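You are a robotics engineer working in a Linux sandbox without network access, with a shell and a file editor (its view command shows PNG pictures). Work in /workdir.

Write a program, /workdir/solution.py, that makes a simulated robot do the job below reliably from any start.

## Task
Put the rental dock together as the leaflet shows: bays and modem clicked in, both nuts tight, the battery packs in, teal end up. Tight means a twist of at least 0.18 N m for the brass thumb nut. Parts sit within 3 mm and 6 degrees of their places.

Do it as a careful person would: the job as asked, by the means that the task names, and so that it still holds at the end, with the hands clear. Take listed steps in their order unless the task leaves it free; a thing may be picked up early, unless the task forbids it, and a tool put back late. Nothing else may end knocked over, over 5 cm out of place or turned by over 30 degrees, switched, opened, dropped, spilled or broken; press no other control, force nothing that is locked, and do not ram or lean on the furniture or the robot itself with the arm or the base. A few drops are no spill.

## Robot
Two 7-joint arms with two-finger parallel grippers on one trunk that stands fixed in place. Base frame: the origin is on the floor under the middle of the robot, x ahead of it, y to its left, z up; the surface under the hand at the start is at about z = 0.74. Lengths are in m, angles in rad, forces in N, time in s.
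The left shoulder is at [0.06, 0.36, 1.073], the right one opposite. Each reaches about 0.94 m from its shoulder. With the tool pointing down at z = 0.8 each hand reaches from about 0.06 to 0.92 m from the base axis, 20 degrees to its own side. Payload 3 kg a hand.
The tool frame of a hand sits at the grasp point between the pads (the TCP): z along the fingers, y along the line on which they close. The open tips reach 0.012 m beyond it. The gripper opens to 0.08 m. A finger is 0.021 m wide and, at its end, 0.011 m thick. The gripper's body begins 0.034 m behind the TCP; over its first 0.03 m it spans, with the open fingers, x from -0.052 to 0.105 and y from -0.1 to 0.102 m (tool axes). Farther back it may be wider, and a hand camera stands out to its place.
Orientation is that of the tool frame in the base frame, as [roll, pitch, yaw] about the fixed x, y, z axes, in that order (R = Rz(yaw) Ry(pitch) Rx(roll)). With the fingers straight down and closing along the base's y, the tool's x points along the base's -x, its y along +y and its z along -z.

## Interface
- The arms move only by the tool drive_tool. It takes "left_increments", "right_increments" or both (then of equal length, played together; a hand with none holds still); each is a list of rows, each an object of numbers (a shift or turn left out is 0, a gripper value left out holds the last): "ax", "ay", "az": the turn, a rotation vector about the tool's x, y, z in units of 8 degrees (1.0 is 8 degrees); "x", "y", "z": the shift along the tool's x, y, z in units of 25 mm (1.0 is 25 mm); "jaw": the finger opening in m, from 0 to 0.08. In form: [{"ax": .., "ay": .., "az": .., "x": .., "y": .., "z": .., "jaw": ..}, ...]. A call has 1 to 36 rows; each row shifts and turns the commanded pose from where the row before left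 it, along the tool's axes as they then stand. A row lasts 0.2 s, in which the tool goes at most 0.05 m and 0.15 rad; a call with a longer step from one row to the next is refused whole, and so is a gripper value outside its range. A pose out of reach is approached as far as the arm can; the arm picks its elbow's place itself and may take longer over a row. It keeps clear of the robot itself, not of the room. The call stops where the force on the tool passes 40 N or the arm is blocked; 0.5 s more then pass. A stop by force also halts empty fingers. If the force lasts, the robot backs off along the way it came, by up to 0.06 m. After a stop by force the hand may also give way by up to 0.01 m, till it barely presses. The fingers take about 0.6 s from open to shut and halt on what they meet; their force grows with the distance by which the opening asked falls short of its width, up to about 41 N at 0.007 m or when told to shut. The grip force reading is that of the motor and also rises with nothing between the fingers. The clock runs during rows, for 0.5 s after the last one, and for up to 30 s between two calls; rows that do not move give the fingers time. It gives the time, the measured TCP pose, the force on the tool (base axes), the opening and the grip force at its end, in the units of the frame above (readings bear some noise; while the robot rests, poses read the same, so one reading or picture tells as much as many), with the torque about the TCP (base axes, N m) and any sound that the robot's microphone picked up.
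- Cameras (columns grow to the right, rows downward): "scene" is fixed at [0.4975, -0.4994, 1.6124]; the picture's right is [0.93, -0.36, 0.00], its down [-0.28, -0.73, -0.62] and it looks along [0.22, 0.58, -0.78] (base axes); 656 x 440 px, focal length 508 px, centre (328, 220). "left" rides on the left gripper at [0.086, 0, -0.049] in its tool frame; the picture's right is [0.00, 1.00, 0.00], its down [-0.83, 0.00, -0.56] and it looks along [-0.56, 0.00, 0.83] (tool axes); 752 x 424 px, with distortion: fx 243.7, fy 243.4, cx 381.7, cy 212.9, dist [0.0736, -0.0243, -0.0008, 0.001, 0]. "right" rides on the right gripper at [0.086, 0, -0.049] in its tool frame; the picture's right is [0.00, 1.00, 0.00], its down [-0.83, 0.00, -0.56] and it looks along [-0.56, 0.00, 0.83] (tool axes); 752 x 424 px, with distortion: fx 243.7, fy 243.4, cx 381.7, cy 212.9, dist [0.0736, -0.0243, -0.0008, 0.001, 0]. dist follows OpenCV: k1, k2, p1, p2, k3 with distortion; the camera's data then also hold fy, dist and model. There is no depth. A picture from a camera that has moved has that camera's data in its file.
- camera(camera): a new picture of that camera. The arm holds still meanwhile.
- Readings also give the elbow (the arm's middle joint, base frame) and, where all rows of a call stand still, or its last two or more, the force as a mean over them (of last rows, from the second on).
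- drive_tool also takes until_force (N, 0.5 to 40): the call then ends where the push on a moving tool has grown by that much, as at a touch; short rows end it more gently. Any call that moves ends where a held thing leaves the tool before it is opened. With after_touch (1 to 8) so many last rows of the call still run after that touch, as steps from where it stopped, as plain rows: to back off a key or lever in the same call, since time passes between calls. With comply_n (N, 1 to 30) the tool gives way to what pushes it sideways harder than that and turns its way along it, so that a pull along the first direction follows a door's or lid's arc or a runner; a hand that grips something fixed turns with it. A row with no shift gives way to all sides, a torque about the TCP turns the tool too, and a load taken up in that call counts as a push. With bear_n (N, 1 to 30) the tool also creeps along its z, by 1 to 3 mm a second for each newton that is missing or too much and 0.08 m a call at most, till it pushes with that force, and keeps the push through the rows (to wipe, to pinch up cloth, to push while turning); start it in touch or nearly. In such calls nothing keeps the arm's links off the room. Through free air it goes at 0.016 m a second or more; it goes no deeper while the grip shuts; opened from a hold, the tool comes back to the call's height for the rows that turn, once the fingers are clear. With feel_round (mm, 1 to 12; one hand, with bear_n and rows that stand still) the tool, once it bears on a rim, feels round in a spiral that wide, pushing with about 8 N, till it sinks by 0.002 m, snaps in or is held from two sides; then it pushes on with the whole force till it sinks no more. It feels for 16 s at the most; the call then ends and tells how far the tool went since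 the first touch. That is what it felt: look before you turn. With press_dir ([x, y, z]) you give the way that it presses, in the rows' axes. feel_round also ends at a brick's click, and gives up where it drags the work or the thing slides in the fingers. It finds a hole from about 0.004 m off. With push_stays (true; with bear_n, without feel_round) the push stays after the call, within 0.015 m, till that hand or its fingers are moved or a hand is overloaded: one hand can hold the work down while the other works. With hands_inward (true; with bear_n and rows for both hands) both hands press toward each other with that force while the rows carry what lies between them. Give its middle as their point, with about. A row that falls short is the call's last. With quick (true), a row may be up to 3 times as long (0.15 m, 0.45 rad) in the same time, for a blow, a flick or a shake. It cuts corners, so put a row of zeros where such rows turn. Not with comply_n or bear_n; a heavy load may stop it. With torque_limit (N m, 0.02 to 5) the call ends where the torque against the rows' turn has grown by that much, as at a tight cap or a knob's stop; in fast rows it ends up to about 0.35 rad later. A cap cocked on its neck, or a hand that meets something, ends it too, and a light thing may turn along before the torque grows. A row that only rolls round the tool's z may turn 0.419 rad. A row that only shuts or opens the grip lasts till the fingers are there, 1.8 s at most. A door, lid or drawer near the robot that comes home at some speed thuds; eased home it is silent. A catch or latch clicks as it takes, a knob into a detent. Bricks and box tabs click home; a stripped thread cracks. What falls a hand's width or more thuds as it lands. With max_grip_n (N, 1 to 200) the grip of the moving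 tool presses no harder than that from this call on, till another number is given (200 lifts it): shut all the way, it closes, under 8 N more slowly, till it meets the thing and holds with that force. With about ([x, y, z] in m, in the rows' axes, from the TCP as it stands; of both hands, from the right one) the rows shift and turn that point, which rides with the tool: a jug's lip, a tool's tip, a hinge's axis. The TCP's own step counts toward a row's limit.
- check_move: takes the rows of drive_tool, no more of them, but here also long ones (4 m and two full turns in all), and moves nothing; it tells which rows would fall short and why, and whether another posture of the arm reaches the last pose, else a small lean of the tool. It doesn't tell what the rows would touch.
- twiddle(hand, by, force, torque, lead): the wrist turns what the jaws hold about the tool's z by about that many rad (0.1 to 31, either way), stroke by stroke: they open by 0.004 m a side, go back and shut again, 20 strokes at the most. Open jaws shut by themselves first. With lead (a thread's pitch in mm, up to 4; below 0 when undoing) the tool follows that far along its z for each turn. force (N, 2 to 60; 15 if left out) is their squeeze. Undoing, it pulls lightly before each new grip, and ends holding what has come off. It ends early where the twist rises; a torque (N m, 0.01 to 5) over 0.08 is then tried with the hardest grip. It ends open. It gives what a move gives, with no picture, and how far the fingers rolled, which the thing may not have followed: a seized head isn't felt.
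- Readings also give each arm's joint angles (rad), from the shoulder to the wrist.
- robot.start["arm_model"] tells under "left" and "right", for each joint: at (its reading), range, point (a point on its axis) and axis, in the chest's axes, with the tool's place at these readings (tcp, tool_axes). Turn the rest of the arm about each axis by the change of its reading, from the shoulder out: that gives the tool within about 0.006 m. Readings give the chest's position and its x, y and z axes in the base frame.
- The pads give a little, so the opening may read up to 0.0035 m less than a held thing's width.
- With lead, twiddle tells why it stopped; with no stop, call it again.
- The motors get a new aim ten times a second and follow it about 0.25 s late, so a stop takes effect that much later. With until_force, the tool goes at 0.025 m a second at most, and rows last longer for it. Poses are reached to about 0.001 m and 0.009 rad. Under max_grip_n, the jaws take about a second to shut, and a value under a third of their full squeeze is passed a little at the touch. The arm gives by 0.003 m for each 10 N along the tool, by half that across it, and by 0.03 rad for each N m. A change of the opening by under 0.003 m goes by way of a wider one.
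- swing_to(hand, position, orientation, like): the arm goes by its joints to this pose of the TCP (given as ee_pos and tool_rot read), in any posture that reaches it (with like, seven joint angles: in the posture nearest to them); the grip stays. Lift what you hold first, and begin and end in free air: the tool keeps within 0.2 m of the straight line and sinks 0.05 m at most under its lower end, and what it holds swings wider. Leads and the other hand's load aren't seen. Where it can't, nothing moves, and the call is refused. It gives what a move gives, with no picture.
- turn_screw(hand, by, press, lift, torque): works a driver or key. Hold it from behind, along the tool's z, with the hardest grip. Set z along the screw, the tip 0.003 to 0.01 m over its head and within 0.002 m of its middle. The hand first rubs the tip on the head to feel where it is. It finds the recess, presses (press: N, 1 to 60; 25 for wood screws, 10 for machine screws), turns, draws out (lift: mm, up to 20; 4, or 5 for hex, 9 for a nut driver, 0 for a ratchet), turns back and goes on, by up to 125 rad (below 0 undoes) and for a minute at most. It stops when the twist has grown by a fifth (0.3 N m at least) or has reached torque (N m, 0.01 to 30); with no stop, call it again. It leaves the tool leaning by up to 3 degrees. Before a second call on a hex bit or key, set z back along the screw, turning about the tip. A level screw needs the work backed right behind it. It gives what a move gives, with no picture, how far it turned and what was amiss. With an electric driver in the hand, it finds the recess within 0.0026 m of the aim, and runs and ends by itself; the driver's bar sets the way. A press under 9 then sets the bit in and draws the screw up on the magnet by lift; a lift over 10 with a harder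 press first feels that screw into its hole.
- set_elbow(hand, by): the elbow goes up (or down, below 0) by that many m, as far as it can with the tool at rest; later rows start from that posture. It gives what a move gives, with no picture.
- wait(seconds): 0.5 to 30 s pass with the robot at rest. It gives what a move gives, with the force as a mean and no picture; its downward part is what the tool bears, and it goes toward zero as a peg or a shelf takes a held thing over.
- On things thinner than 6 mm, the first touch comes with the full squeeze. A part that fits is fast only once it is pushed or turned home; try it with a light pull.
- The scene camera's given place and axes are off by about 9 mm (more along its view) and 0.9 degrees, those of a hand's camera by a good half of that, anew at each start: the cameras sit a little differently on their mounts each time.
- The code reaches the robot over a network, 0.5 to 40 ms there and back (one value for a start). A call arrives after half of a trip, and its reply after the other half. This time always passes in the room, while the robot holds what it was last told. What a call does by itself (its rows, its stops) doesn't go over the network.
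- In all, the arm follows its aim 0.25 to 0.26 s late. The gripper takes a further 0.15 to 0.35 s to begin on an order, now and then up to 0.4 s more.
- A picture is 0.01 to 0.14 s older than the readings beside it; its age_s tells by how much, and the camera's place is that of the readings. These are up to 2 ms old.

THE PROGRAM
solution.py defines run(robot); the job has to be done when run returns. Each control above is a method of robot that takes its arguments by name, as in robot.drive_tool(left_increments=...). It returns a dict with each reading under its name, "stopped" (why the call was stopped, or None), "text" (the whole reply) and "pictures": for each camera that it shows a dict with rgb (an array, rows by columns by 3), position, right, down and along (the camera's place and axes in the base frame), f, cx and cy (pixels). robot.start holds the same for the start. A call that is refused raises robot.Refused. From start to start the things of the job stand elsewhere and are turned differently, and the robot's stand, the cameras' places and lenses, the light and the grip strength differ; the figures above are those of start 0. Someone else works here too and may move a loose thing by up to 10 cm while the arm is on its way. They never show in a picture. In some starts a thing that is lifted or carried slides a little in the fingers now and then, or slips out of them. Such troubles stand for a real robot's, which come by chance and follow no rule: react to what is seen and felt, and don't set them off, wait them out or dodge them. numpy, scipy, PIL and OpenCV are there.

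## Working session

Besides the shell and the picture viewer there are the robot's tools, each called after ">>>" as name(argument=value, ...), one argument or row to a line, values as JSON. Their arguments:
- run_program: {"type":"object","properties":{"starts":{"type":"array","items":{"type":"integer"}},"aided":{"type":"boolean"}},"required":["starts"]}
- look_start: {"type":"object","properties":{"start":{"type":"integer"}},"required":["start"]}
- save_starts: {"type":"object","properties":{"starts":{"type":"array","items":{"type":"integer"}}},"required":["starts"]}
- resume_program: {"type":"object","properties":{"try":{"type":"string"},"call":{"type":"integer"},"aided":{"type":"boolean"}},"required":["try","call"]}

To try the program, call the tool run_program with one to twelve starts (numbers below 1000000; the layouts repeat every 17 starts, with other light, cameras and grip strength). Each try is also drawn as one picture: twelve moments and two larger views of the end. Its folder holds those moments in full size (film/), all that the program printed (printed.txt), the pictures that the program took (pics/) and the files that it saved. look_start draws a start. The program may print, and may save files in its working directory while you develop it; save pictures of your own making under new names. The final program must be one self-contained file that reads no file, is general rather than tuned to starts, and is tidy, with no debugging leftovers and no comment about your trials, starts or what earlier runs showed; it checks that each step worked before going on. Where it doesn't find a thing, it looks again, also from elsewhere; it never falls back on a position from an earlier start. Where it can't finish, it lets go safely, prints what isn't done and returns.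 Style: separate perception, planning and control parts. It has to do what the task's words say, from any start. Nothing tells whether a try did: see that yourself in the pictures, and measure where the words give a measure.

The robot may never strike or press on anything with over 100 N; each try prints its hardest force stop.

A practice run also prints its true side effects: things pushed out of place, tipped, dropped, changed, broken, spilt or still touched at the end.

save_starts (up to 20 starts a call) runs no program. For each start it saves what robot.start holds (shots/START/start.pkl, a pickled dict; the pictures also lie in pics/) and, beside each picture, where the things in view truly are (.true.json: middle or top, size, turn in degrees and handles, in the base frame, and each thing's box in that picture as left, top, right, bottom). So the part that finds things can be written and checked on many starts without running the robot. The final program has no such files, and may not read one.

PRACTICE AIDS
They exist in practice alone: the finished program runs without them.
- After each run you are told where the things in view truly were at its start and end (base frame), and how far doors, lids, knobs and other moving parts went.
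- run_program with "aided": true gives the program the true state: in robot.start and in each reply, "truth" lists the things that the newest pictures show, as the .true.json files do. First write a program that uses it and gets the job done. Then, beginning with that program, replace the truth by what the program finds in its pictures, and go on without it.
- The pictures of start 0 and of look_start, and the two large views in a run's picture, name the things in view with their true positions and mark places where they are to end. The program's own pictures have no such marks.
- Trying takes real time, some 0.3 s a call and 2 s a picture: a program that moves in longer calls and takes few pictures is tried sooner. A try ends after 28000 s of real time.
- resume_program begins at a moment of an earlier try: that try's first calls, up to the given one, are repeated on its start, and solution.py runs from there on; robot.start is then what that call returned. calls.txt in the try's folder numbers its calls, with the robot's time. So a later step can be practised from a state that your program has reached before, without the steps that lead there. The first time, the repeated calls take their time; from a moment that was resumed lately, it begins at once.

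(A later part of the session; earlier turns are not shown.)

>>> run_program(
  starts=[99,100,101,102,103,104,105,106,107,108,109,110],
  aided=false,
)

```text
start 99: the program ran to its end; ended at 1316 s after 776 calls; force stops 0; side effects: none; picture: runs/040_start99/film.png
truly, at the start (base frame, m): dock cover middle [0.861, -0.029, 0.771], turned -85.0 degrees; rent sign middle [0.815, -0.3, 0.803], turned -90.0 degrees; slim battery pack middle [0.625, -0.22, 0.808], turned -90.0 degrees; slim battery pack middle [0.625, -0.275, 0.808], turned -90.0 degrees; slim battery pack middle [0.625, -0.33, 0.808], turned -90.0 degrees; charging bay middle [0.537, 0.14, 0.773], turned -174.0 degrees; charging bay middle [0.644, 0.19, 0.773], turned -132.0 degrees; charging bay middle [0.696, 0.303, 0.773], turned 135.0 degrees; modem plug middle [0.756, 0.237, 0.763], turned -90.0 degrees; brass thumb nut middle [0.533, 0.209, 0.756], turned 147.0 degrees; brass thumb nut middle [0.851, 0.234, 0.756], turned 54.0 degrees; rental dock case middle [0.65, -0.04, 0.783], turned -90.0 degrees; rental dock board middle [0.735, -0.04, 0.758], turned -90.0 degrees
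truly, at the end (base frame, m): dock cover middle [0.651, -0.04, 0.807], turned -90.0 degrees; rent sign middle [0.7, -0.04, 0.855], turned -90.0 degrees; slim battery pack middle [0.638, 0.006, 0.828], turned -91.0 degrees; slim battery pack middle [0.637, -0.039, 0.828], turned -92.0 degrees; slim battery pack middle [0.636, -0.085, 0.828], turned -90.0 degrees; charging bay middle [0.637, 0.006, 0.785], turned -91.0 degrees; charging bay middle [0.637, -0.039, 0.785], turned -91.0 degrees; charging bay middle [0.636, -0.084, 0.785], turned -90.0 degrees; brass thumb nut middle [0.638, 0.056, 0.808], turned 10.0 degrees; brass thumb nut middle [0.635, -0.134, 0.808], turned -100.0 degrees
nut 2: the fingers did not close well on the nut
pack 2: the pack slipped out of the fingers
The dock is put together.

start 100: the program ran to its end; ended at 1154 s after 684 calls; force stops 0; side effects: none; picture: runs/040_start100/film.png
truly, at the start (base frame, m): dock cover middle [0.847, -0.076, 0.771], turned 109.0 degrees; rent sign middle [0.815, -0.35, 0.803], turned -90.0 degrees; slim battery pack middle [0.625, -0.27, 0.808], turned -90.0 degrees; slim battery pack middle [0.625, -0.325, 0.808], turned -90.0 degrees; slim battery pack middle [0.625, -0.38, 0.808], turned -90.0 degrees; charging bay middle [0.772, 0.26, 0.773], turned -67.0 degrees; charging bay middle [0.676, 0.274, 0.773], turned -31.0 degrees; charging bay middle [0.772, 0.174, 0.773], turned -150.0 degrees; modem plug middle [0.577, 0.054, 0.763], turned 140.0 degrees; brass thumb nut middle [0.855, 0.101, 0.756], turned -83.0 degrees; brass thumb nut middle [0.534, 0.205, 0.756], turned -111.0 degrees; rental dock case middle [0.65, -0.09, 0.783], turned -90.0 degrees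; rental dock board middle [0.735, -0.09, 0.758], turned -90.0 degrees
truly, at the end (base frame, m): dock cover middle [0.652, -0.087, 0.807], turned -91.0 degrees; rent sign middle [0.701, -0.088, 0.855], turned -90.0 degrees; slim battery pack middle [0.638, -0.042, 0.828], turned -91.0 degrees; slim battery pack middle [0.637, -0.086, 0.828], turned -91.0 degrees; slim battery pack middle [0.636, -0.132, 0.828], turned -91.0 degrees; charging bay middle [0.636, -0.132, 0.785], turned -91.0 degrees; charging bay middle [0.637, -0.087, 0.785], turned 89.0 degrees; charging bay middle [0.637, -0.042, 0.785], turned -91.0 degrees; brass thumb nut middle [0.636, -0.182, 0.808], turned 177.0 degrees; brass thumb nut middle [0.638, 0.008, 0.808], turned -58.0 degrees
The dock is put together.

start 101: the program ran to its end; ended at 1144 s after 709 calls; force stops 0; side effects: none; picture: runs/040_start101/film.png
truly, at the start (base frame, m): dock cover middle [0.839, -0.018, 0.771], turned 77.0 degrees; rent sign middle [0.815, -0.3, 0.803], turned -90.0 degrees; slim battery pack middle [0.625, -0.22, 0.808], turned -90.0 degrees; slim battery pack middle [0.625, -0.275, 0.808], turned -90.0 degrees; slim battery pack middle [0.625, -0.33, 0.808], turned -90.0 degrees; charging bay middle [0.629, 0.222, 0.773], turned -78.0 degrees; charging bay middle [0.848, 0.208, 0.773], turned 169.0 degrees; charging bay middle [0.542, 0.192, 0.773], turned -173.0 degrees; modem plug middle [0.552, -0.038, 0.763], turned -123.0 degrees; brass thumb nut middle [0.611, 0.311, 0.756], turned -68.0 degrees; brass thumb nut middle [0.66, 0.296, 0.756], turned 17.0 degrees; rental dock case middle [0.65, -0.04, 0.783], turned -90.0 degrees; rental dock board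 middle [0.735, -0.04, 0.758], turned -90.0 degrees
truly, at the end (base frame, m): dock cover middle [0.652, -0.04, 0.807], turned -90.0 degrees; rent sign middle [0.7, -0.04, 0.855], turned -89.0 degrees; slim battery pack middle [0.636, 0.006, 0.828], turned -91.0 degrees; slim battery pack middle [0.637, -0.04, 0.828], turned -90.0 degrees; slim battery pack middle [0.636, -0.086, 0.828], turned -91.0 degrees; charging bay middle [0.636, -0.039, 0.785], turned -90.0 degrees; charging bay middle [0.636, -0.085, 0.785], turned 89.0 degrees; charging bay middle [0.637, 0.006, 0.785], turned 89.0 degrees; brass thumb nut middle [0.636, -0.134, 0.808], turned 112.0 degrees; brass thumb nut middle [0.637, 0.056, 0.808], turned -145.0 degrees
nut 1: something has changed round the nut
The dock is put together.

start 102: the program ran to its end; ended at 1335 s after 783 calls; force stops 0; side effects: none; picture: runs/040_start102/film.png
truly, at the start (base frame, m): dock cover middle [0.82, 0.06, 0.771], turned -90.0 degrees; rent sign middle [0.815, -0.2, 0.803], turned -90.0 degrees; slim battery pack middle [0.625, -0.12, 0.808], turned -90.0 degrees; slim battery pack middle [0.625, -0.175, 0.808], turned -90.0 degrees; slim battery pack middle [0.625, -0.23, 0.808], turned -90.0 degrees; charging bay middle [0.607, 0.225, 0.773], turned -66.0 degrees; charging bay middle [0.794, 0.343, 0.773], turned -175.0 degrees; charging bay middle [0.594, 0.43, 0.773], turned 150.0 degrees; modem plug middle [0.556, -0.028, 0.763], turned 30.0 degrees; brass thumb nut middle [0.88, 0.21, 0.756], turned -152.0 degrees; brass thumb nut middle [0.752, 0.389, 0.756], turned 79.0 degrees; rental dock case middle [0.65, 0.06, 0.783], turned -90.0 degrees; rental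 dock board middle [0.735, 0.06, 0.758], turned -90.0 degrees
truly, at the end (base frame, m): dock cover middle [0.65, 0.057, 0.807], turned -90.0 degrees; rent sign middle [0.697, 0.057, 0.855], turned -90.0 degrees; slim battery pack middle [0.635, 0.102, 0.828], turned -90.0 degrees; slim battery pack middle [0.636, 0.057, 0.828], turned -90.0 degrees; slim battery pack middle [0.635, 0.012, 0.828], turned -90.0 degrees; charging bay middle [0.635, 0.102, 0.785], turned 90.0 degrees; charging bay middle [0.635, 0.057, 0.785], turned -90.0 degrees; charging bay middle [0.635, 0.012, 0.785], turned -90.0 degrees; brass thumb nut middle [0.634, -0.038, 0.808], turned 84.0 degrees; brass thumb nut middle [0.636, 0.152, 0.808], turned 14.0 degrees
modem: something has changed round the modem
modem: the fingers did not close well on the modem
nut 2: the nut slipped out of the fingers
The dock is put together.

start 103: the program ran to its end; ended at 1107 s after 664 calls; force stops 1, the hardest at 40 N; side effects: none; picture: runs/040_start103/film.png
truly, at the start (base frame, m): dock cover middle [0.8, -0.126, 0.771], turned 92.0 degrees; rent sign middle [0.815, -0.3, 0.803], turned -90.0 degrees; slim battery pack middle [0.625, -0.22, 0.808], turned -90.0 degrees; slim battery pack middle [0.625, -0.275, 0.808], turned -90.0 degrees; slim battery pack middle [0.625, -0.33, 0.808], turned -90.0 degrees; charging bay middle [0.865, 0.219, 0.773], turned -5.0 degrees; charging bay middle [0.789, 0.298, 0.773], turned -119.0 degrees; charging bay middle [0.6, 0.323, 0.773], turned -59.0 degrees; modem plug middle [0.818, 0.246, 0.763], turned 159.0 degrees; brass thumb nut middle [0.851, 0.15, 0.756], turned -14.0 degrees; brass thumb nut middle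 [0.714, 0.112, 0.756], turned 164.0 degrees; rental dock case middle [0.65, -0.04, 0.783], turned -90.0 degrees; rental dock board middle [0.735, -0.04, 0.758], turned -90.0 degrees
truly, at the end (base frame, m): dock cover middle [0.651, -0.043, 0.807], turned -90.0 degrees; rent sign middle [0.698, -0.043, 0.855], turned -89.0 degrees; slim battery pack middle [0.635, 0.002, 0.828], turned -90.0 degrees; slim battery pack middle [0.636, -0.042, 0.828], turned -90.0 degrees; slim battery pack middle [0.635, -0.088, 0.828], turned -90.0 degrees; charging bay middle [0.636, -0.087, 0.785], turned -90.0 degrees; charging bay middle [0.635, -0.042, 0.785], turned -90.0 degrees; charging bay middle [0.635, 0.002, 0.785], turned -90.0 degrees; brass thumb nut middle [0.636, -0.137, 0.808], turned -152.0 degrees; brass thumb nut middle [0.634, 0.053, 0.808], turned -138.0 degrees
The dock is put together.

start 104: the program ran to its end; ended at 1478 s after 905 calls; force stops 0; side effects: none; picture: runs/040_start104/film.png
truly, at the start (base frame, m): dock cover middle [0.884, -0.18, 0.77], turned 101.0 degrees; rent sign middle [0.865, -0.35, 0.803], turned -90.0 degrees; slim battery pack middle [0.675, -0.27, 0.808], turned -90.0 degrees; slim battery pack middle [0.675, -0.325, 0.808], turned -90.0 degrees; slim battery pack middle [0.675, -0.38, 0.808], turned -90.0 degrees; charging bay middle [0.651, 0.261, 0.773], turned -172.0 degrees; charging bay middle [0.765, 0.274, 0.773], turned -152.0 degrees; charging bay middle [0.897, 0.122, 0.773], turned 13.0 degrees; modem plug middle [0.594, 0.04, 0.763], turned 161.0 degrees; brass thumb nut middle [0.772, 0.058, 0.756], turned 165.0 degrees; brass thumb nut middle [0.705, 0.313, 0.752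], turned -5.0 degrees; rental dock case middle [0.7, -0.09, 0.783], turned -90.0 degrees; rental dock board middle [0.785, -0.09, 0.758], turned -90.0 degrees
truly, at the end (base frame, m): dock cover middle [0.695, -0.085, 0.807], turned -88.0 degrees; rent sign middle [0.743, -0.083, 0.855], turned -87.0 degrees; slim battery pack middle [0.679, -0.041, 0.828], turned -89.0 degrees; slim battery pack middle [0.681, -0.085, 0.828], turned -89.0 degrees; slim battery pack middle [0.681, -0.131, 0.828], turned 91.0 degrees; charging bay middle [0.679, -0.041, 0.785], turned -89.0 degrees; charging bay middle [0.68, -0.086, 0.785], turned -88.0 degrees; charging bay middle [0.681, -0.131, 0.785], turned 91.0 degrees; brass thumb nut middle [0.678, 0.009, 0.808], turned 82.0 degrees; brass thumb nut middle [0.682, -0.181, 0.808], turned -139.0 degrees
bay 1: the bay slipped out of the fingers
pack 2: the pack slipped out of the fingers
The dock is put together.

start 105: the program ran to its end; ended at 1240 s after 744 calls; force stops 1, the hardest at 40 N; side effects: none; picture: runs/040_start105/film.png
truly, at the start (base frame, m): dock cover middle [0.82, -0.04, 0.771], turned -90.0 degrees; rent sign middle [0.815, -0.3, 0.803], turned -90.0 degrees; slim battery pack middle [0.625, -0.22, 0.808], turned -90.0 degrees; slim battery pack middle [0.625, -0.275, 0.808], turned -90.0 degrees; slim battery pack middle [0.625, -0.33, 0.808], turned -90.0 degrees; charging bay middle [0.882, 0.176, 0.773], turned -37.0 degrees; charging bay middle [0.545, 0.022, 0.773], turned 177.0 degrees; charging bay middle [0.777, 0.254, 0.773], turned 66.0 degrees; modem plug middle [0.697, 0.339, 0.763], turned -131.0 degrees; brass thumb nut middle [0.609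, 0.334, 0.756], turned -17.0 degrees; brass thumb nut middle [0.531, 0.136, 0.756], turned 82.0 degrees; rental dock case middle [0.65, -0.04, 0.783], turned -90.0 degrees; rental dock board middle [0.735, -0.04, 0.758], turned -90.0 degrees
truly, at the end (base frame, m): dock cover middle [0.646, -0.04, 0.807], turned -91.0 degrees; rent sign middle [0.694, -0.041, 0.855], turned -90.0 degrees; slim battery pack middle [0.632, 0.005, 0.828], turned -91.0 degrees; slim battery pack middle [0.63, -0.041, 0.828], turned -91.0 degrees; slim battery pack middle [0.629, -0.086, 0.828], turned -92.0 degrees; charging bay middle [0.63, -0.085, 0.785], turned -92.0 degrees; charging bay middle [0.632, 0.005, 0.785], turned -91.0 degrees; charging bay middle [0.631, -0.04, 0.785], turned 89.0 degrees; brass thumb nut middle [0.628, -0.135, 0.808], turned -72.0 degrees; brass thumb nut middle [0.633, 0.055, 0.808], turned 91.0 degrees
pack 1: the pack slipped out of the fingers
The dock is put together.

start 106: the program ran to its end; ended at 1331 s after 818 calls; force stops 0; side effects: none; picture: runs/040_start106/film.png
truly, at the start (base frame, m): dock cover middle [0.849, 0.022, 0.769], turned -102.0 degrees; rent sign middle [0.815, -0.35, 0.803], turned -90.0 degrees; slim battery pack middle [0.625, -0.27, 0.808], turned -90.0 degrees; slim battery pack middle [0.625, -0.325, 0.808], turned -90.0 degrees; slim battery pack middle [0.625, -0.38, 0.808], turned -90.0 degrees; charging bay middle [0.8, 0.205, 0.773], turned 141.0 degrees; charging bay middle [0.703, 0.276, 0.773], turned 38.0 degrees; charging bay middle [0.556, 0.14, 0.773], turned -46.0 degrees; modem plug middle [0.638, 0.258, 0.763], turned 6.0 degrees; brass thumb nut middle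 [0.632, 0.111, 0.756], turned -159.0 degrees; brass thumb nut middle [0.539, 0.068, 0.756], turned -51.0 degrees; rental dock case middle [0.65, -0.09, 0.783], turned -90.0 degrees; rental dock board middle [0.735, -0.09, 0.758], turned -90.0 degrees
truly, at the end (base frame, m): dock cover middle [0.65, -0.092, 0.807], turned -91.0 degrees; rent sign middle [0.699, -0.093, 0.855], turned -90.0 degrees; slim battery pack middle [0.637, -0.045, 0.828], turned -91.0 degrees; slim battery pack middle [0.636, -0.092, 0.828], turned -91.0 degrees; slim battery pack middle [0.635, -0.137, 0.828], turned -91.0 degrees; charging bay middle [0.636, -0.091, 0.785], turned -91.0 degrees; charging bay middle [0.635, -0.136, 0.785], turned 89.0 degrees; charging bay middle [0.637, -0.046, 0.785], turned 89.0 degrees; brass thumb nut middle [0.634, -0.186, 0.808], turned 52.0 degrees; brass thumb nut middle [0.637, 0.004, 0.808], turned -1.0 degrees
nut 1: the nut slipped out of the fingers
nut 1: something has changed round the nut
The dock is put together.

start 107: the program ran to its end; ended at 1264 s after 802 calls; force stops 0; side effects: none; picture: runs/040_start107/film.png
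truly, at the start (base frame, m): dock cover middle [0.87, -0.04, 0.771], turned -90.0 degrees; rent sign middle [0.865, -0.3, 0.803], turned -90.0 degrees; slim battery pack middle [0.675, -0.22, 0.808], turned -90.0 degrees; slim battery pack middle [0.675, -0.275, 0.808], turned -90.0 degrees; slim battery pack middle [0.675, -0.33, 0.808], turned -90.0 degrees; charging bay middle [0.904, 0.171, 0.773], turned -118.0 degrees; charging bay middle [0.635, 0.328, 0.773], turned 129.0 degrees; charging bay middle [0.615, 0.165, 0.773], turned 19.0 degrees; modem plug middle [0.713, 0.124, 0.763], turned -56.0 degrees; brass thumb nut middle [0.824, 0.316, 0.756], turned -53.0 degrees; brass thumb nut middle [0.751, 0.294, 0.756], turned -41.0 degrees; rental dock case middle [0.7, -0.04, 0.783], turned -90.0 degrees
truly, at the end (base frame, m): dock cover middle [0.701, -0.038, 0.807], turned -90.0 degrees; rent sign middle [0.749, -0.038, 0.855], turned -89.0 degrees; slim battery pack middle [0.686, 0.008, 0.828], turned -90.0 degrees; slim battery pack middle [0.687, -0.038, 0.828], turned -90.0 degrees; slim battery pack middle [0.686, -0.083, 0.828], turned -90.0 degrees; charging bay middle [0.686, -0.082, 0.785], turned -90.0 degrees; charging bay middle [0.686, -0.037, 0.785], turned 90.0 degrees; charging bay middle [0.686, 0.008, 0.785], turned 90.0 degrees; brass thumb nut middle [0.686, -0.132, 0.808], turned -145.0 degrees; brass thumb nut middle [0.686, 0.058, 0.808], turned 35.0 degrees
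nut 2: something has changed round the nut
The dock is put together.

start 108: the program ran to its end; ended at 1120 s after 663 calls; force stops 0; side effects: none; picture: runs/040_start108/film.png
truly, at the start (base frame, m): dock cover middle [0.836, -0.021, 0.771], turned 112.0 degrees; rent sign middle [0.815, -0.3, 0.803], turned -90.0 degrees; slim battery pack middle [0.625, -0.22, 0.808], turned -90.0 degrees; slim battery pack middle [0.625, -0.275, 0.808], turned -90.0 degrees; slim battery pack middle [0.625, -0.33, 0.808], turned -90.0 degrees; charging bay middle [0.552, 0.299, 0.773], turned -104.0 degrees; charging bay middle [0.798, 0.242, 0.773], turned 110.0 degrees; charging bay middle [0.646, 0.127, 0.773], turned -126.0 degrees; modem plug middle [0.582, 0.217, 0.763], turned 84.0 degrees; brass thumb nut middle [0.853, 0.157, 0.756], turned 165.0 degrees; brass thumb nut middle [0.655, 0.296, 0.756], turned -129.0 degrees; rental dock case middle [0.65, -0.04, 0.783], turned -90.0 degrees; rental dock board middle [0.735, -0.04, 0.758], turned -90.0 degrees
truly, at the end (base frame, m): dock cover middle [0.647, -0.042, 0.807], turned -89.0 degrees; rent sign middle [0.695, -0.041, 0.855], turned -88.0 degrees; slim battery pack middle [0.632, 0.003, 0.828], turned -89.0 degrees; slim battery pack middle [0.633, -0.041, 0.828], turned -89.0 degrees; slim battery pack middle [0.634, -0.088, 0.828], turned -89.0 degrees; charging bay middle [0.634, -0.087, 0.785], turned -89.0 degrees; charging bay middle [0.633, -0.042, 0.785], turned -89.0 degrees; charging bay middle [0.632, 0.003, 0.785], turned 91.0 degrees; brass thumb nut middle [0.634, -0.137, 0.808], turned 54.0 degrees; brass thumb nut middle [0.631, 0.053, 0.808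], turned 155.0 degrees
The dock is put together.

start 109: the program ran to its end; ended at 1134 s after 708 calls; force stops 0; side effects: none; picture: runs/040_start109/film.png
truly, at the start (base frame, m): dock cover middle [0.82, 0.06, 0.771], turned -90.0 degrees; rent sign middle [0.815, -0.2, 0.803], turned -90.0 degrees; slim battery pack middle [0.625, -0.12, 0.808], turned -90.0 degrees; slim battery pack middle [0.625, -0.175, 0.808], turned -90.0 degrees; slim battery pack middle [0.625, -0.23, 0.808], turned -90.0 degrees; charging bay middle [0.86, 0.297, 0.773], turned 143.0 degrees; charging bay middle [0.615, 0.252, 0.773], turned 5.0 degrees; charging bay middle [0.773, 0.364, 0.773], turned -145.0 degrees; modem plug middle [0.838, 0.219, 0.763], turned -98.0 degrees; brass thumb nut middle [0.652, 0.419, 0.756], turned 107.0 degrees; brass thumb nut middle [0.744, 0.289, 0.756], turned 6.0 degrees; rental dock case middle [0.65, 0.06, 0.783], turned -90.0 degrees; rental dock board middle [0.735, 0.06, 0.758], turned -90.0 degrees
truly, at the end (base frame, m): dock cover middle [0.647, 0.063, 0.807], turned -91.0 degrees; rent sign middle [0.696, 0.062, 0.855], turned -90.0 degrees; slim battery pack middle [0.632, 0.107, 0.829], turned -91.0 degrees; slim battery pack middle [0.631, 0.063, 0.828], turned -90.0 degrees; slim battery pack middle [0.63, 0.017, 0.828], turned -91.0 degrees; charging bay middle [0.631, 0.018, 0.785], turned 89.0 degrees; charging bay middle [0.632, 0.108, 0.786], turned -91.0 degrees; charging bay middle [0.632, 0.063, 0.785], turned -91.0 degrees; brass thumb nut middle [0.63, -0.032, 0.808], turned 87.0 degrees; brass thumb nut middle [0.633, 0.158, 0.808], turned -68.0 degrees
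The dock is put together.

start 110: the program ran to its end; ended at 1246 s after 738 calls; force stops 0; side effects: none; picture: runs/040_start110/film.png
truly, at the start (base frame, m): dock cover middle [0.846, -0.153, 0.771], turned -104.0 degrees; rent sign middle [0.815, -0.4, 0.803], turned -90.0 degrees; slim battery pack middle [0.625, -0.32, 0.808], turned -90.0 degrees; slim battery pack middle [0.625, -0.375, 0.808], turned -90.0 degrees; slim battery pack middle [0.625, -0.43, 0.808], turned -90.0 degrees; charging bay middle [0.658, 0.229, 0.773], turned -157.0 degrees; charging bay middle [0.558, 0.087, 0.773], turned 100.0 degrees; charging bay middle [0.623, 0.155, 0.773], turned -93.0 degrees; modem plug middle [0.532, -0.066, 0.763], turned 157.0 degrees; brass thumb nut middle [0.583, 0.208, 0.756], turned 131.0 degrees; brass thumb nut middle [0.55, 0.146, 0.756], turned 157.0 degrees; rental dock case middle [0.65, -0.14, 0.783], turned -90.0 degrees; rental dock board middle [0.735, -0.14, 0.758], turned -90.0 degrees
truly, at the end (base frame, m): dock cover middle [0.65, -0.141, 0.807], turned -90.0 degrees; rent sign middle [0.697, -0.141, 0.855], turned -89.0 degrees; slim battery pack middle [0.636, -0.097, 0.828], turned -91.0 degrees; slim battery pack middle [0.635, -0.141, 0.828], turned 89.0 degrees; slim battery pack middle [0.634, -0.187, 0.828], turned 90.0 degrees; charging bay middle [0.635, -0.186, 0.785], turned -90.0 degrees; charging bay middle [0.635, -0.096, 0.785], turned 89.0 degrees; charging bay middle [0.635, -0.141, 0.785], turned 89.0 degrees; brass thumb nut middle [0.635, -0.236, 0.808], turned -5.0 degrees; brass thumb nut middle [0.635, -0.046, 0.808], turned -130.0 degrees
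The dock is put together.
```

```bash
cd /workdir && ls runs/040_start99 runs/040_start99/film && cat runs/040_start103/calls.txt | head -5; cat dev/mont.py | head -30; ls runs/040_start99/pics | head -5; ls runs/040_start99/pics | tail -5
```

```text
runs/040_start99:
calls.txt
film
film.png
pics
printed.txt
solution.py

runs/040_start99/film:
00_0s.png
01_35s.png
02_72s.png
03_158s.png
04_218s.png
05_304s.png
06_419s.png
07_597s.png
08_798s.png
09_985s.png
10_1150s.png
11_1316s.png
1 0.1 s check_move
2 2.4 s drive_tool
3 3.1 s drive_tool
4 3.1 s check_move
5 5.0 s drive_tool
import cv2,numpy as np,sys
out=sys.argv[1]; cols=int(sys.argv[2]); sc=float(sys.argv[3]); fs=sys.argv[4:]
ims=[]
for f in fs:
    im=cv2.imread(f)
    if 'left' in f or 'right' in f: im=im[::-1,::-1]
    im=cv2.resize(im,None,fx=sc,fy=sc,interpolation=cv2.INTER_CUBIC)
    cv2.putText(im,f.split('/')[-1],(5,15),0,0.5,(0,255,255),1)
    ims.append(im)
H=max(i.shape[0] for i in ims);W=max(i.shape[1] for i in ims)
ims=[cv2.copyMakeBorder(i,0,H-i.shape[0],0,W-i.shape[1],0) for i in ims]
while len(ims)%cols: ims.append(ims[0]*0)
cv2.imwrite(out,np.vstack([np.hstack(ims[i:i+cols]) for i in range(0,len(ims),cols)]))
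000_left.json
000_left.png
000_right.json
000_right.png
000_scene.json
824_right.png
828_right.json
828_right.png
832_right.json
832_right.png
```

View /workdir/runs/040_start104/film.png

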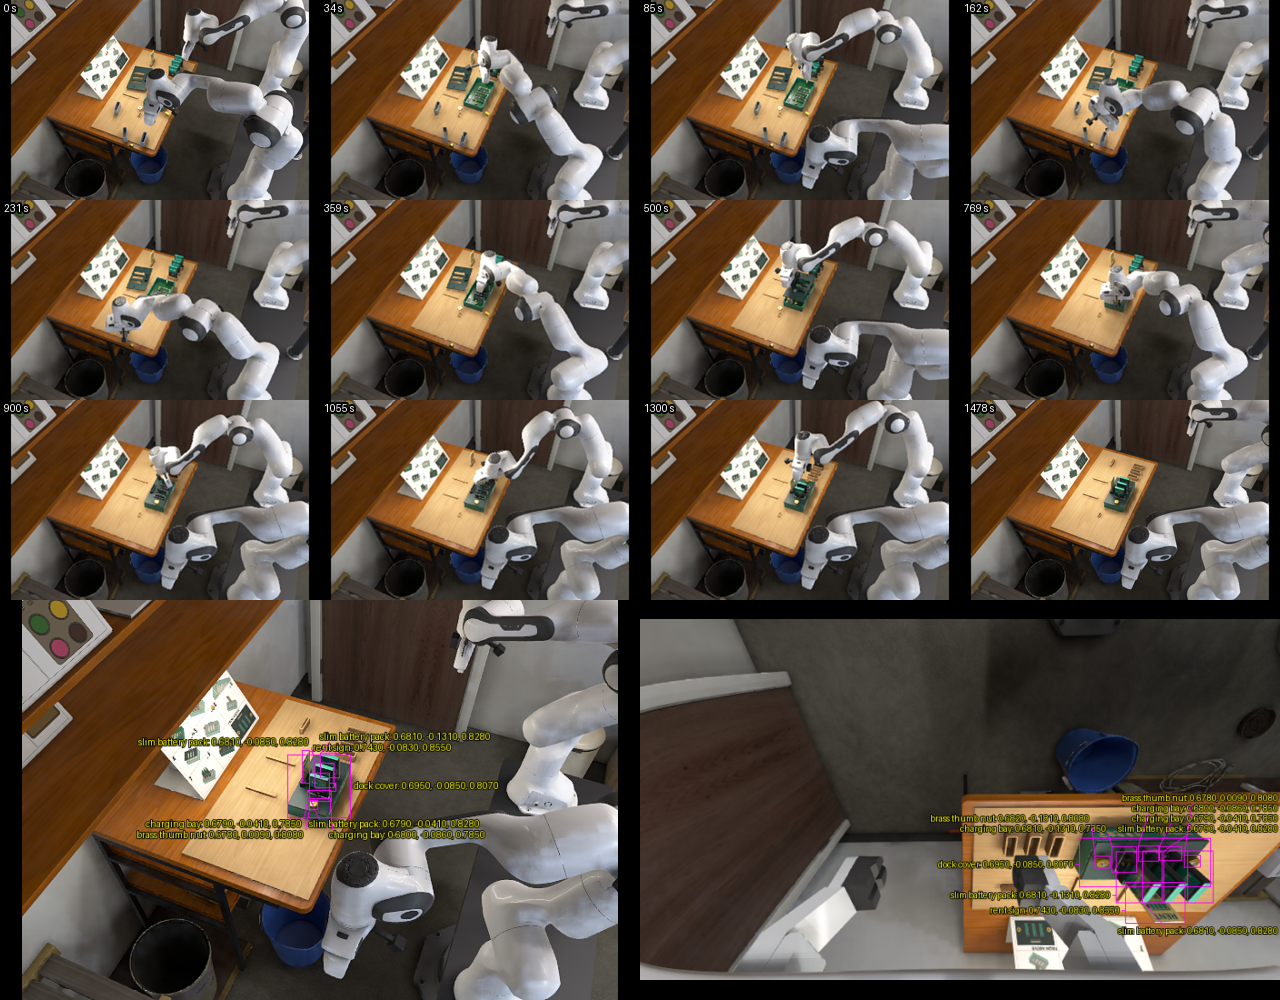

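```bash
cd /workdir && cat > dev/ends.py <<'E'
import cv2,numpy as np,sys,glob
ims=[]
for r in sys.argv[2:]:
    f=sorted(glob.glob(r+'/pics/*_right.png'),key=lambda f:int(f.split('/')[-1].split('_')[0]))[-2]
    im=cv2.imread(f)[::-1,::-1][30:400,170:570].copy()
    cv2.putText(im,r.split('_')[-1],(5,20),0,0.7,(0,255,255),2); ims.append(im)
while len(ims)%4: ims.append(ims[0]*0)
cv2.imwrite(sys.argv[1],np.vstack([np.hstack(ims[i:i+4]) for i in range(0,len(ims),4)]))
E
python dev/ends.py tmp/ends40.png $(ls -d runs/040_start* | sort -V) && cat > dev/off.py <<'E'
import numpy as np
# cover(x,y,yaw), sign, packs, bays, nuts in mm
D={99:((651,-40,-90),[(700,-40)],[(638,6),(637,-39),(636,-85)],[(637,6),(637,-39),(636,-84)],[(638,56),(635,-134)]),
100:((652,-87,-91),[(701,-88)],[(638,-42),(637,-86),(636,-132)],[(636,-132),(637,-87),(637,-42)],[(636,-182),(638,8)]),
101:((652,-40,-90),[(700,-40)],[(636,6),(637,-40),(636,-86)],[(636,-39),(636,-85),(637,6)],[(636,-134),(637,56)]),
102:((650,57,-90),[(697,57)],[(635,102),(636,57),(635,12)],[(635,102),(635,57),(635,12)],[(634,-38),(636,152)]),
103:((651,-43,-90),[(698,-43)],[(635,2),(636,-42),(635,-88)],[(636,-87),(635,-42),(635,2)],[(636,-137),(634,53)]),
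104:((695,-85,-88),[(743,-83)],[(679,-41),(681,-85),(681,-131)],[(679,-41),(680,-86),(681,-131)],[(678,9),(682,-181)]),
105:((646,-40,-91),[(694,-41)],[(632,5),(630,-41),(629,-86)],[(630,-85),(632,5),(631,-40)],[(628,-135),(633,55)]),
106:((650,-92,-91),[(699,-93)],[(637,-45),(636,-92),(635,-137)],[(636,-91),(635,-136),(637,-46)],[(634,-186),(637,4)]),
107:((701,-38,-90),[(749,-38)],[(686,8),(687,-38),(686,-83)],[(686,-82),(686,-37),(686,8)],[(686,-132),(686,58)]),
108:((647,-42,-89),[(695,-41)],[(632,3),(633,-41),(634,-88)],[(634,-87),(633,-42),(632,3)],[(634,-137),(631,53)]),
109:((647,63,-91),[(696,62)],[(632,107),(631,63),(630,17)],[(631,18),(632,108),(632,63)],[(630,-32),(633,158)]),
110:((650,-141,-90),[(697,-141)],[(636,-97),(635,-141),(634,-187)],[(635,-186),(635,-96),(635,-141)],[(635,-236),(635,-46)])}
for s,(c,sg,p,b,n) in D.items():
    n=np.array(sorted(n,key=lambda q:q[1]),float); y=(n[1]-n[0])/np.linalg.norm(n[1]-n[0]); x=np.array([y[1],-y[0]]); o=n.mean(0)+15*x
    f=lambda pts,pl:max(min(np.linalg.norm(np.array([(np.array(q)-o)@x,(np.array(q)-o)@y])-t) for t in pl) for q in pts)
    B=[(-15,45),(-15,0),(-15,-45)]
    print(s,'cover %.1f sign %.1f packs %.1f bays %.1f'%(f([c[:2]],[(0,0)]),f(sg,[(48,0)]),f(p,B),f(b,B)))
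E
python dev/off.py; for s in 103 105; do grep -n -i "stop\|force" runs/040_start$s/calls.txt | head -3; done; cat runs/040_start103/printed.txt
```

```text
99 cover 0.9 sign 0.5 packs 1.0 bays 0.5
100 cover 0.2 sign 1.1 packs 1.0 bays 0.5
101 cover 1.0 sign 0.8 packs 2.0 bays 1.0
102 cover 0.2 sign 1.2 packs 1.0 bays 0.5
103 cover 1.5 sign 1.7 packs 1.1 bays 1.1
104 cover 0.7 sign 1.7 packs 1.4 bays 0.1
105 cover 0.6 sign 0.8 packs 1.1 bays 0.7
106 cover 0.9 sign 1.1 packs 1.3 bays 0.8
107 cover 1.0 sign 1.0 packs 1.4 bays 0.0
108 cover 0.6 sign 0.5 packs 1.3 bays 0.8
109 cover 0.6 sign 1.5 packs 1.3 bays 0.5
110 cover 0.0 sign 1.0 packs 1.4 bays 0.0
The dock is put together.
```

View /workdir/tmp/ends40.png

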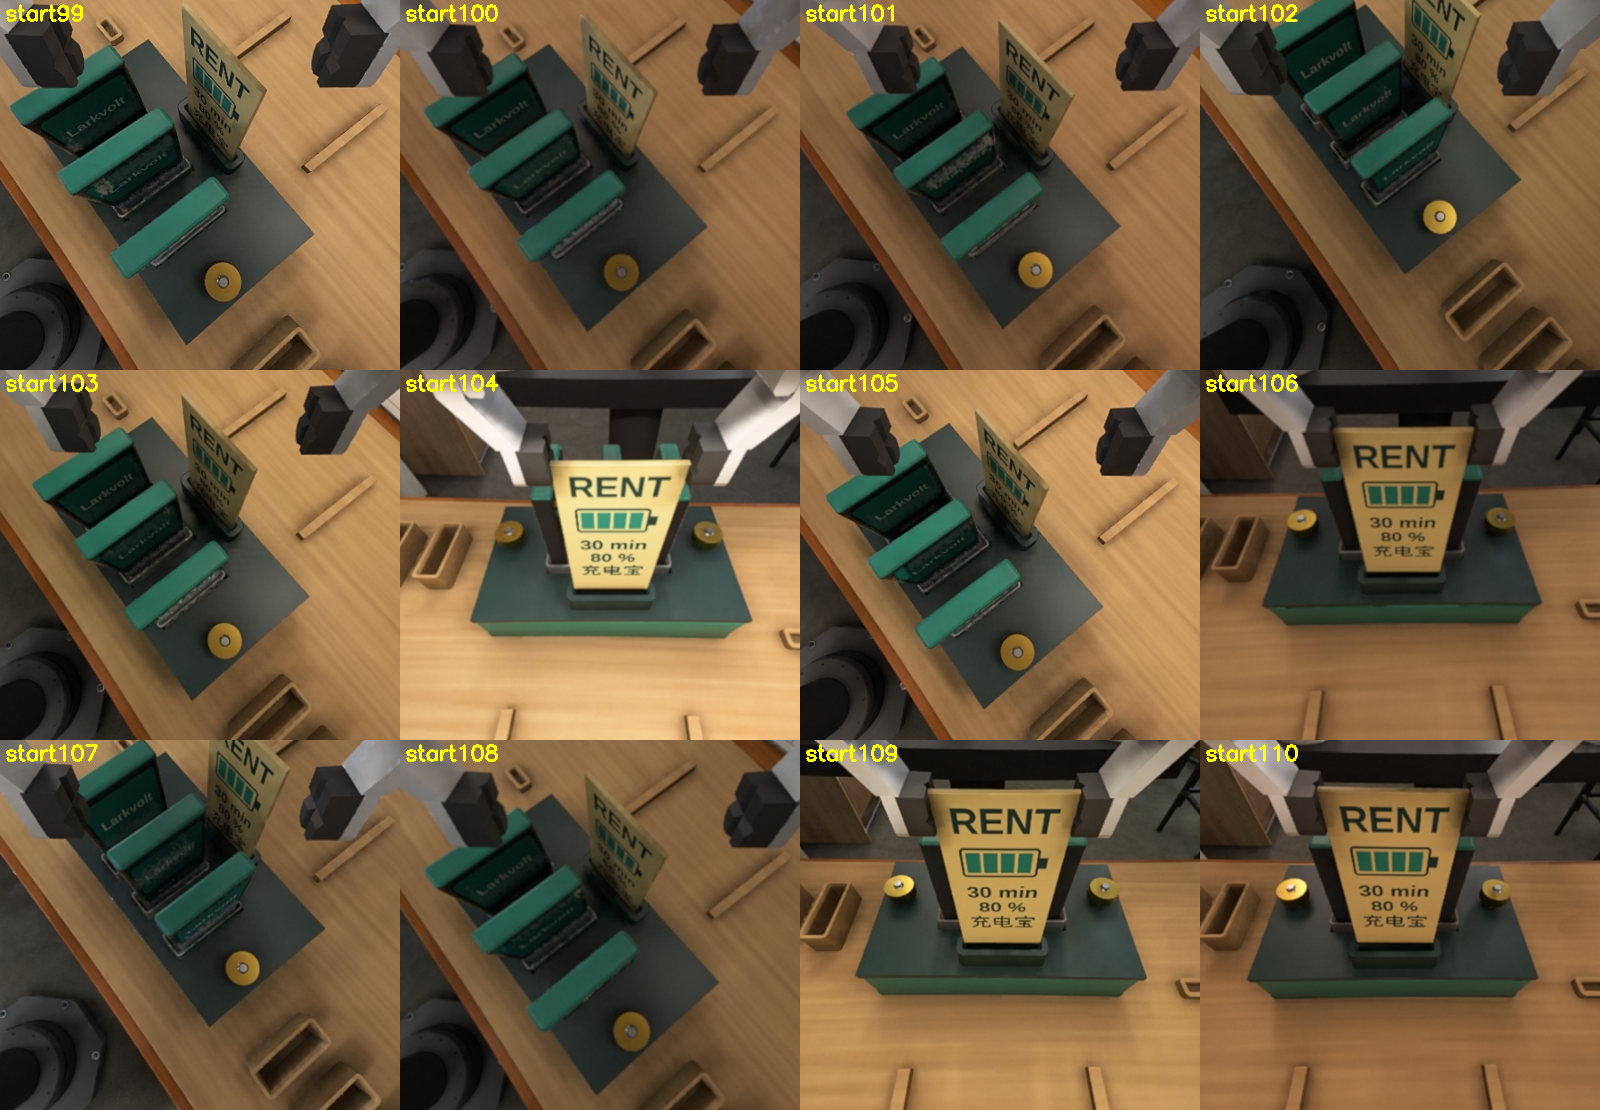

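```bash
cd /workdir && ls -t tmp | head -30; ls tmp | grep -i -E "leaf" ; ls pics | head -20
```

```text
ends40.png
solution_v13.py
src_v13
s95.txt
src_v12
src_v11
d3.txt
t.py
a.png
s2.pkl
s2.txt
src_v10
probe.py
nutpix.npy
f2.pkl
f58.txt
src_v9
e5.py
src_v8
e4.py
e3.py
e2.py
e1.py
px.pkl
r2.pkl
cases.pkl
src_v7
col.pkl
o1
b.png
leaf.png
```

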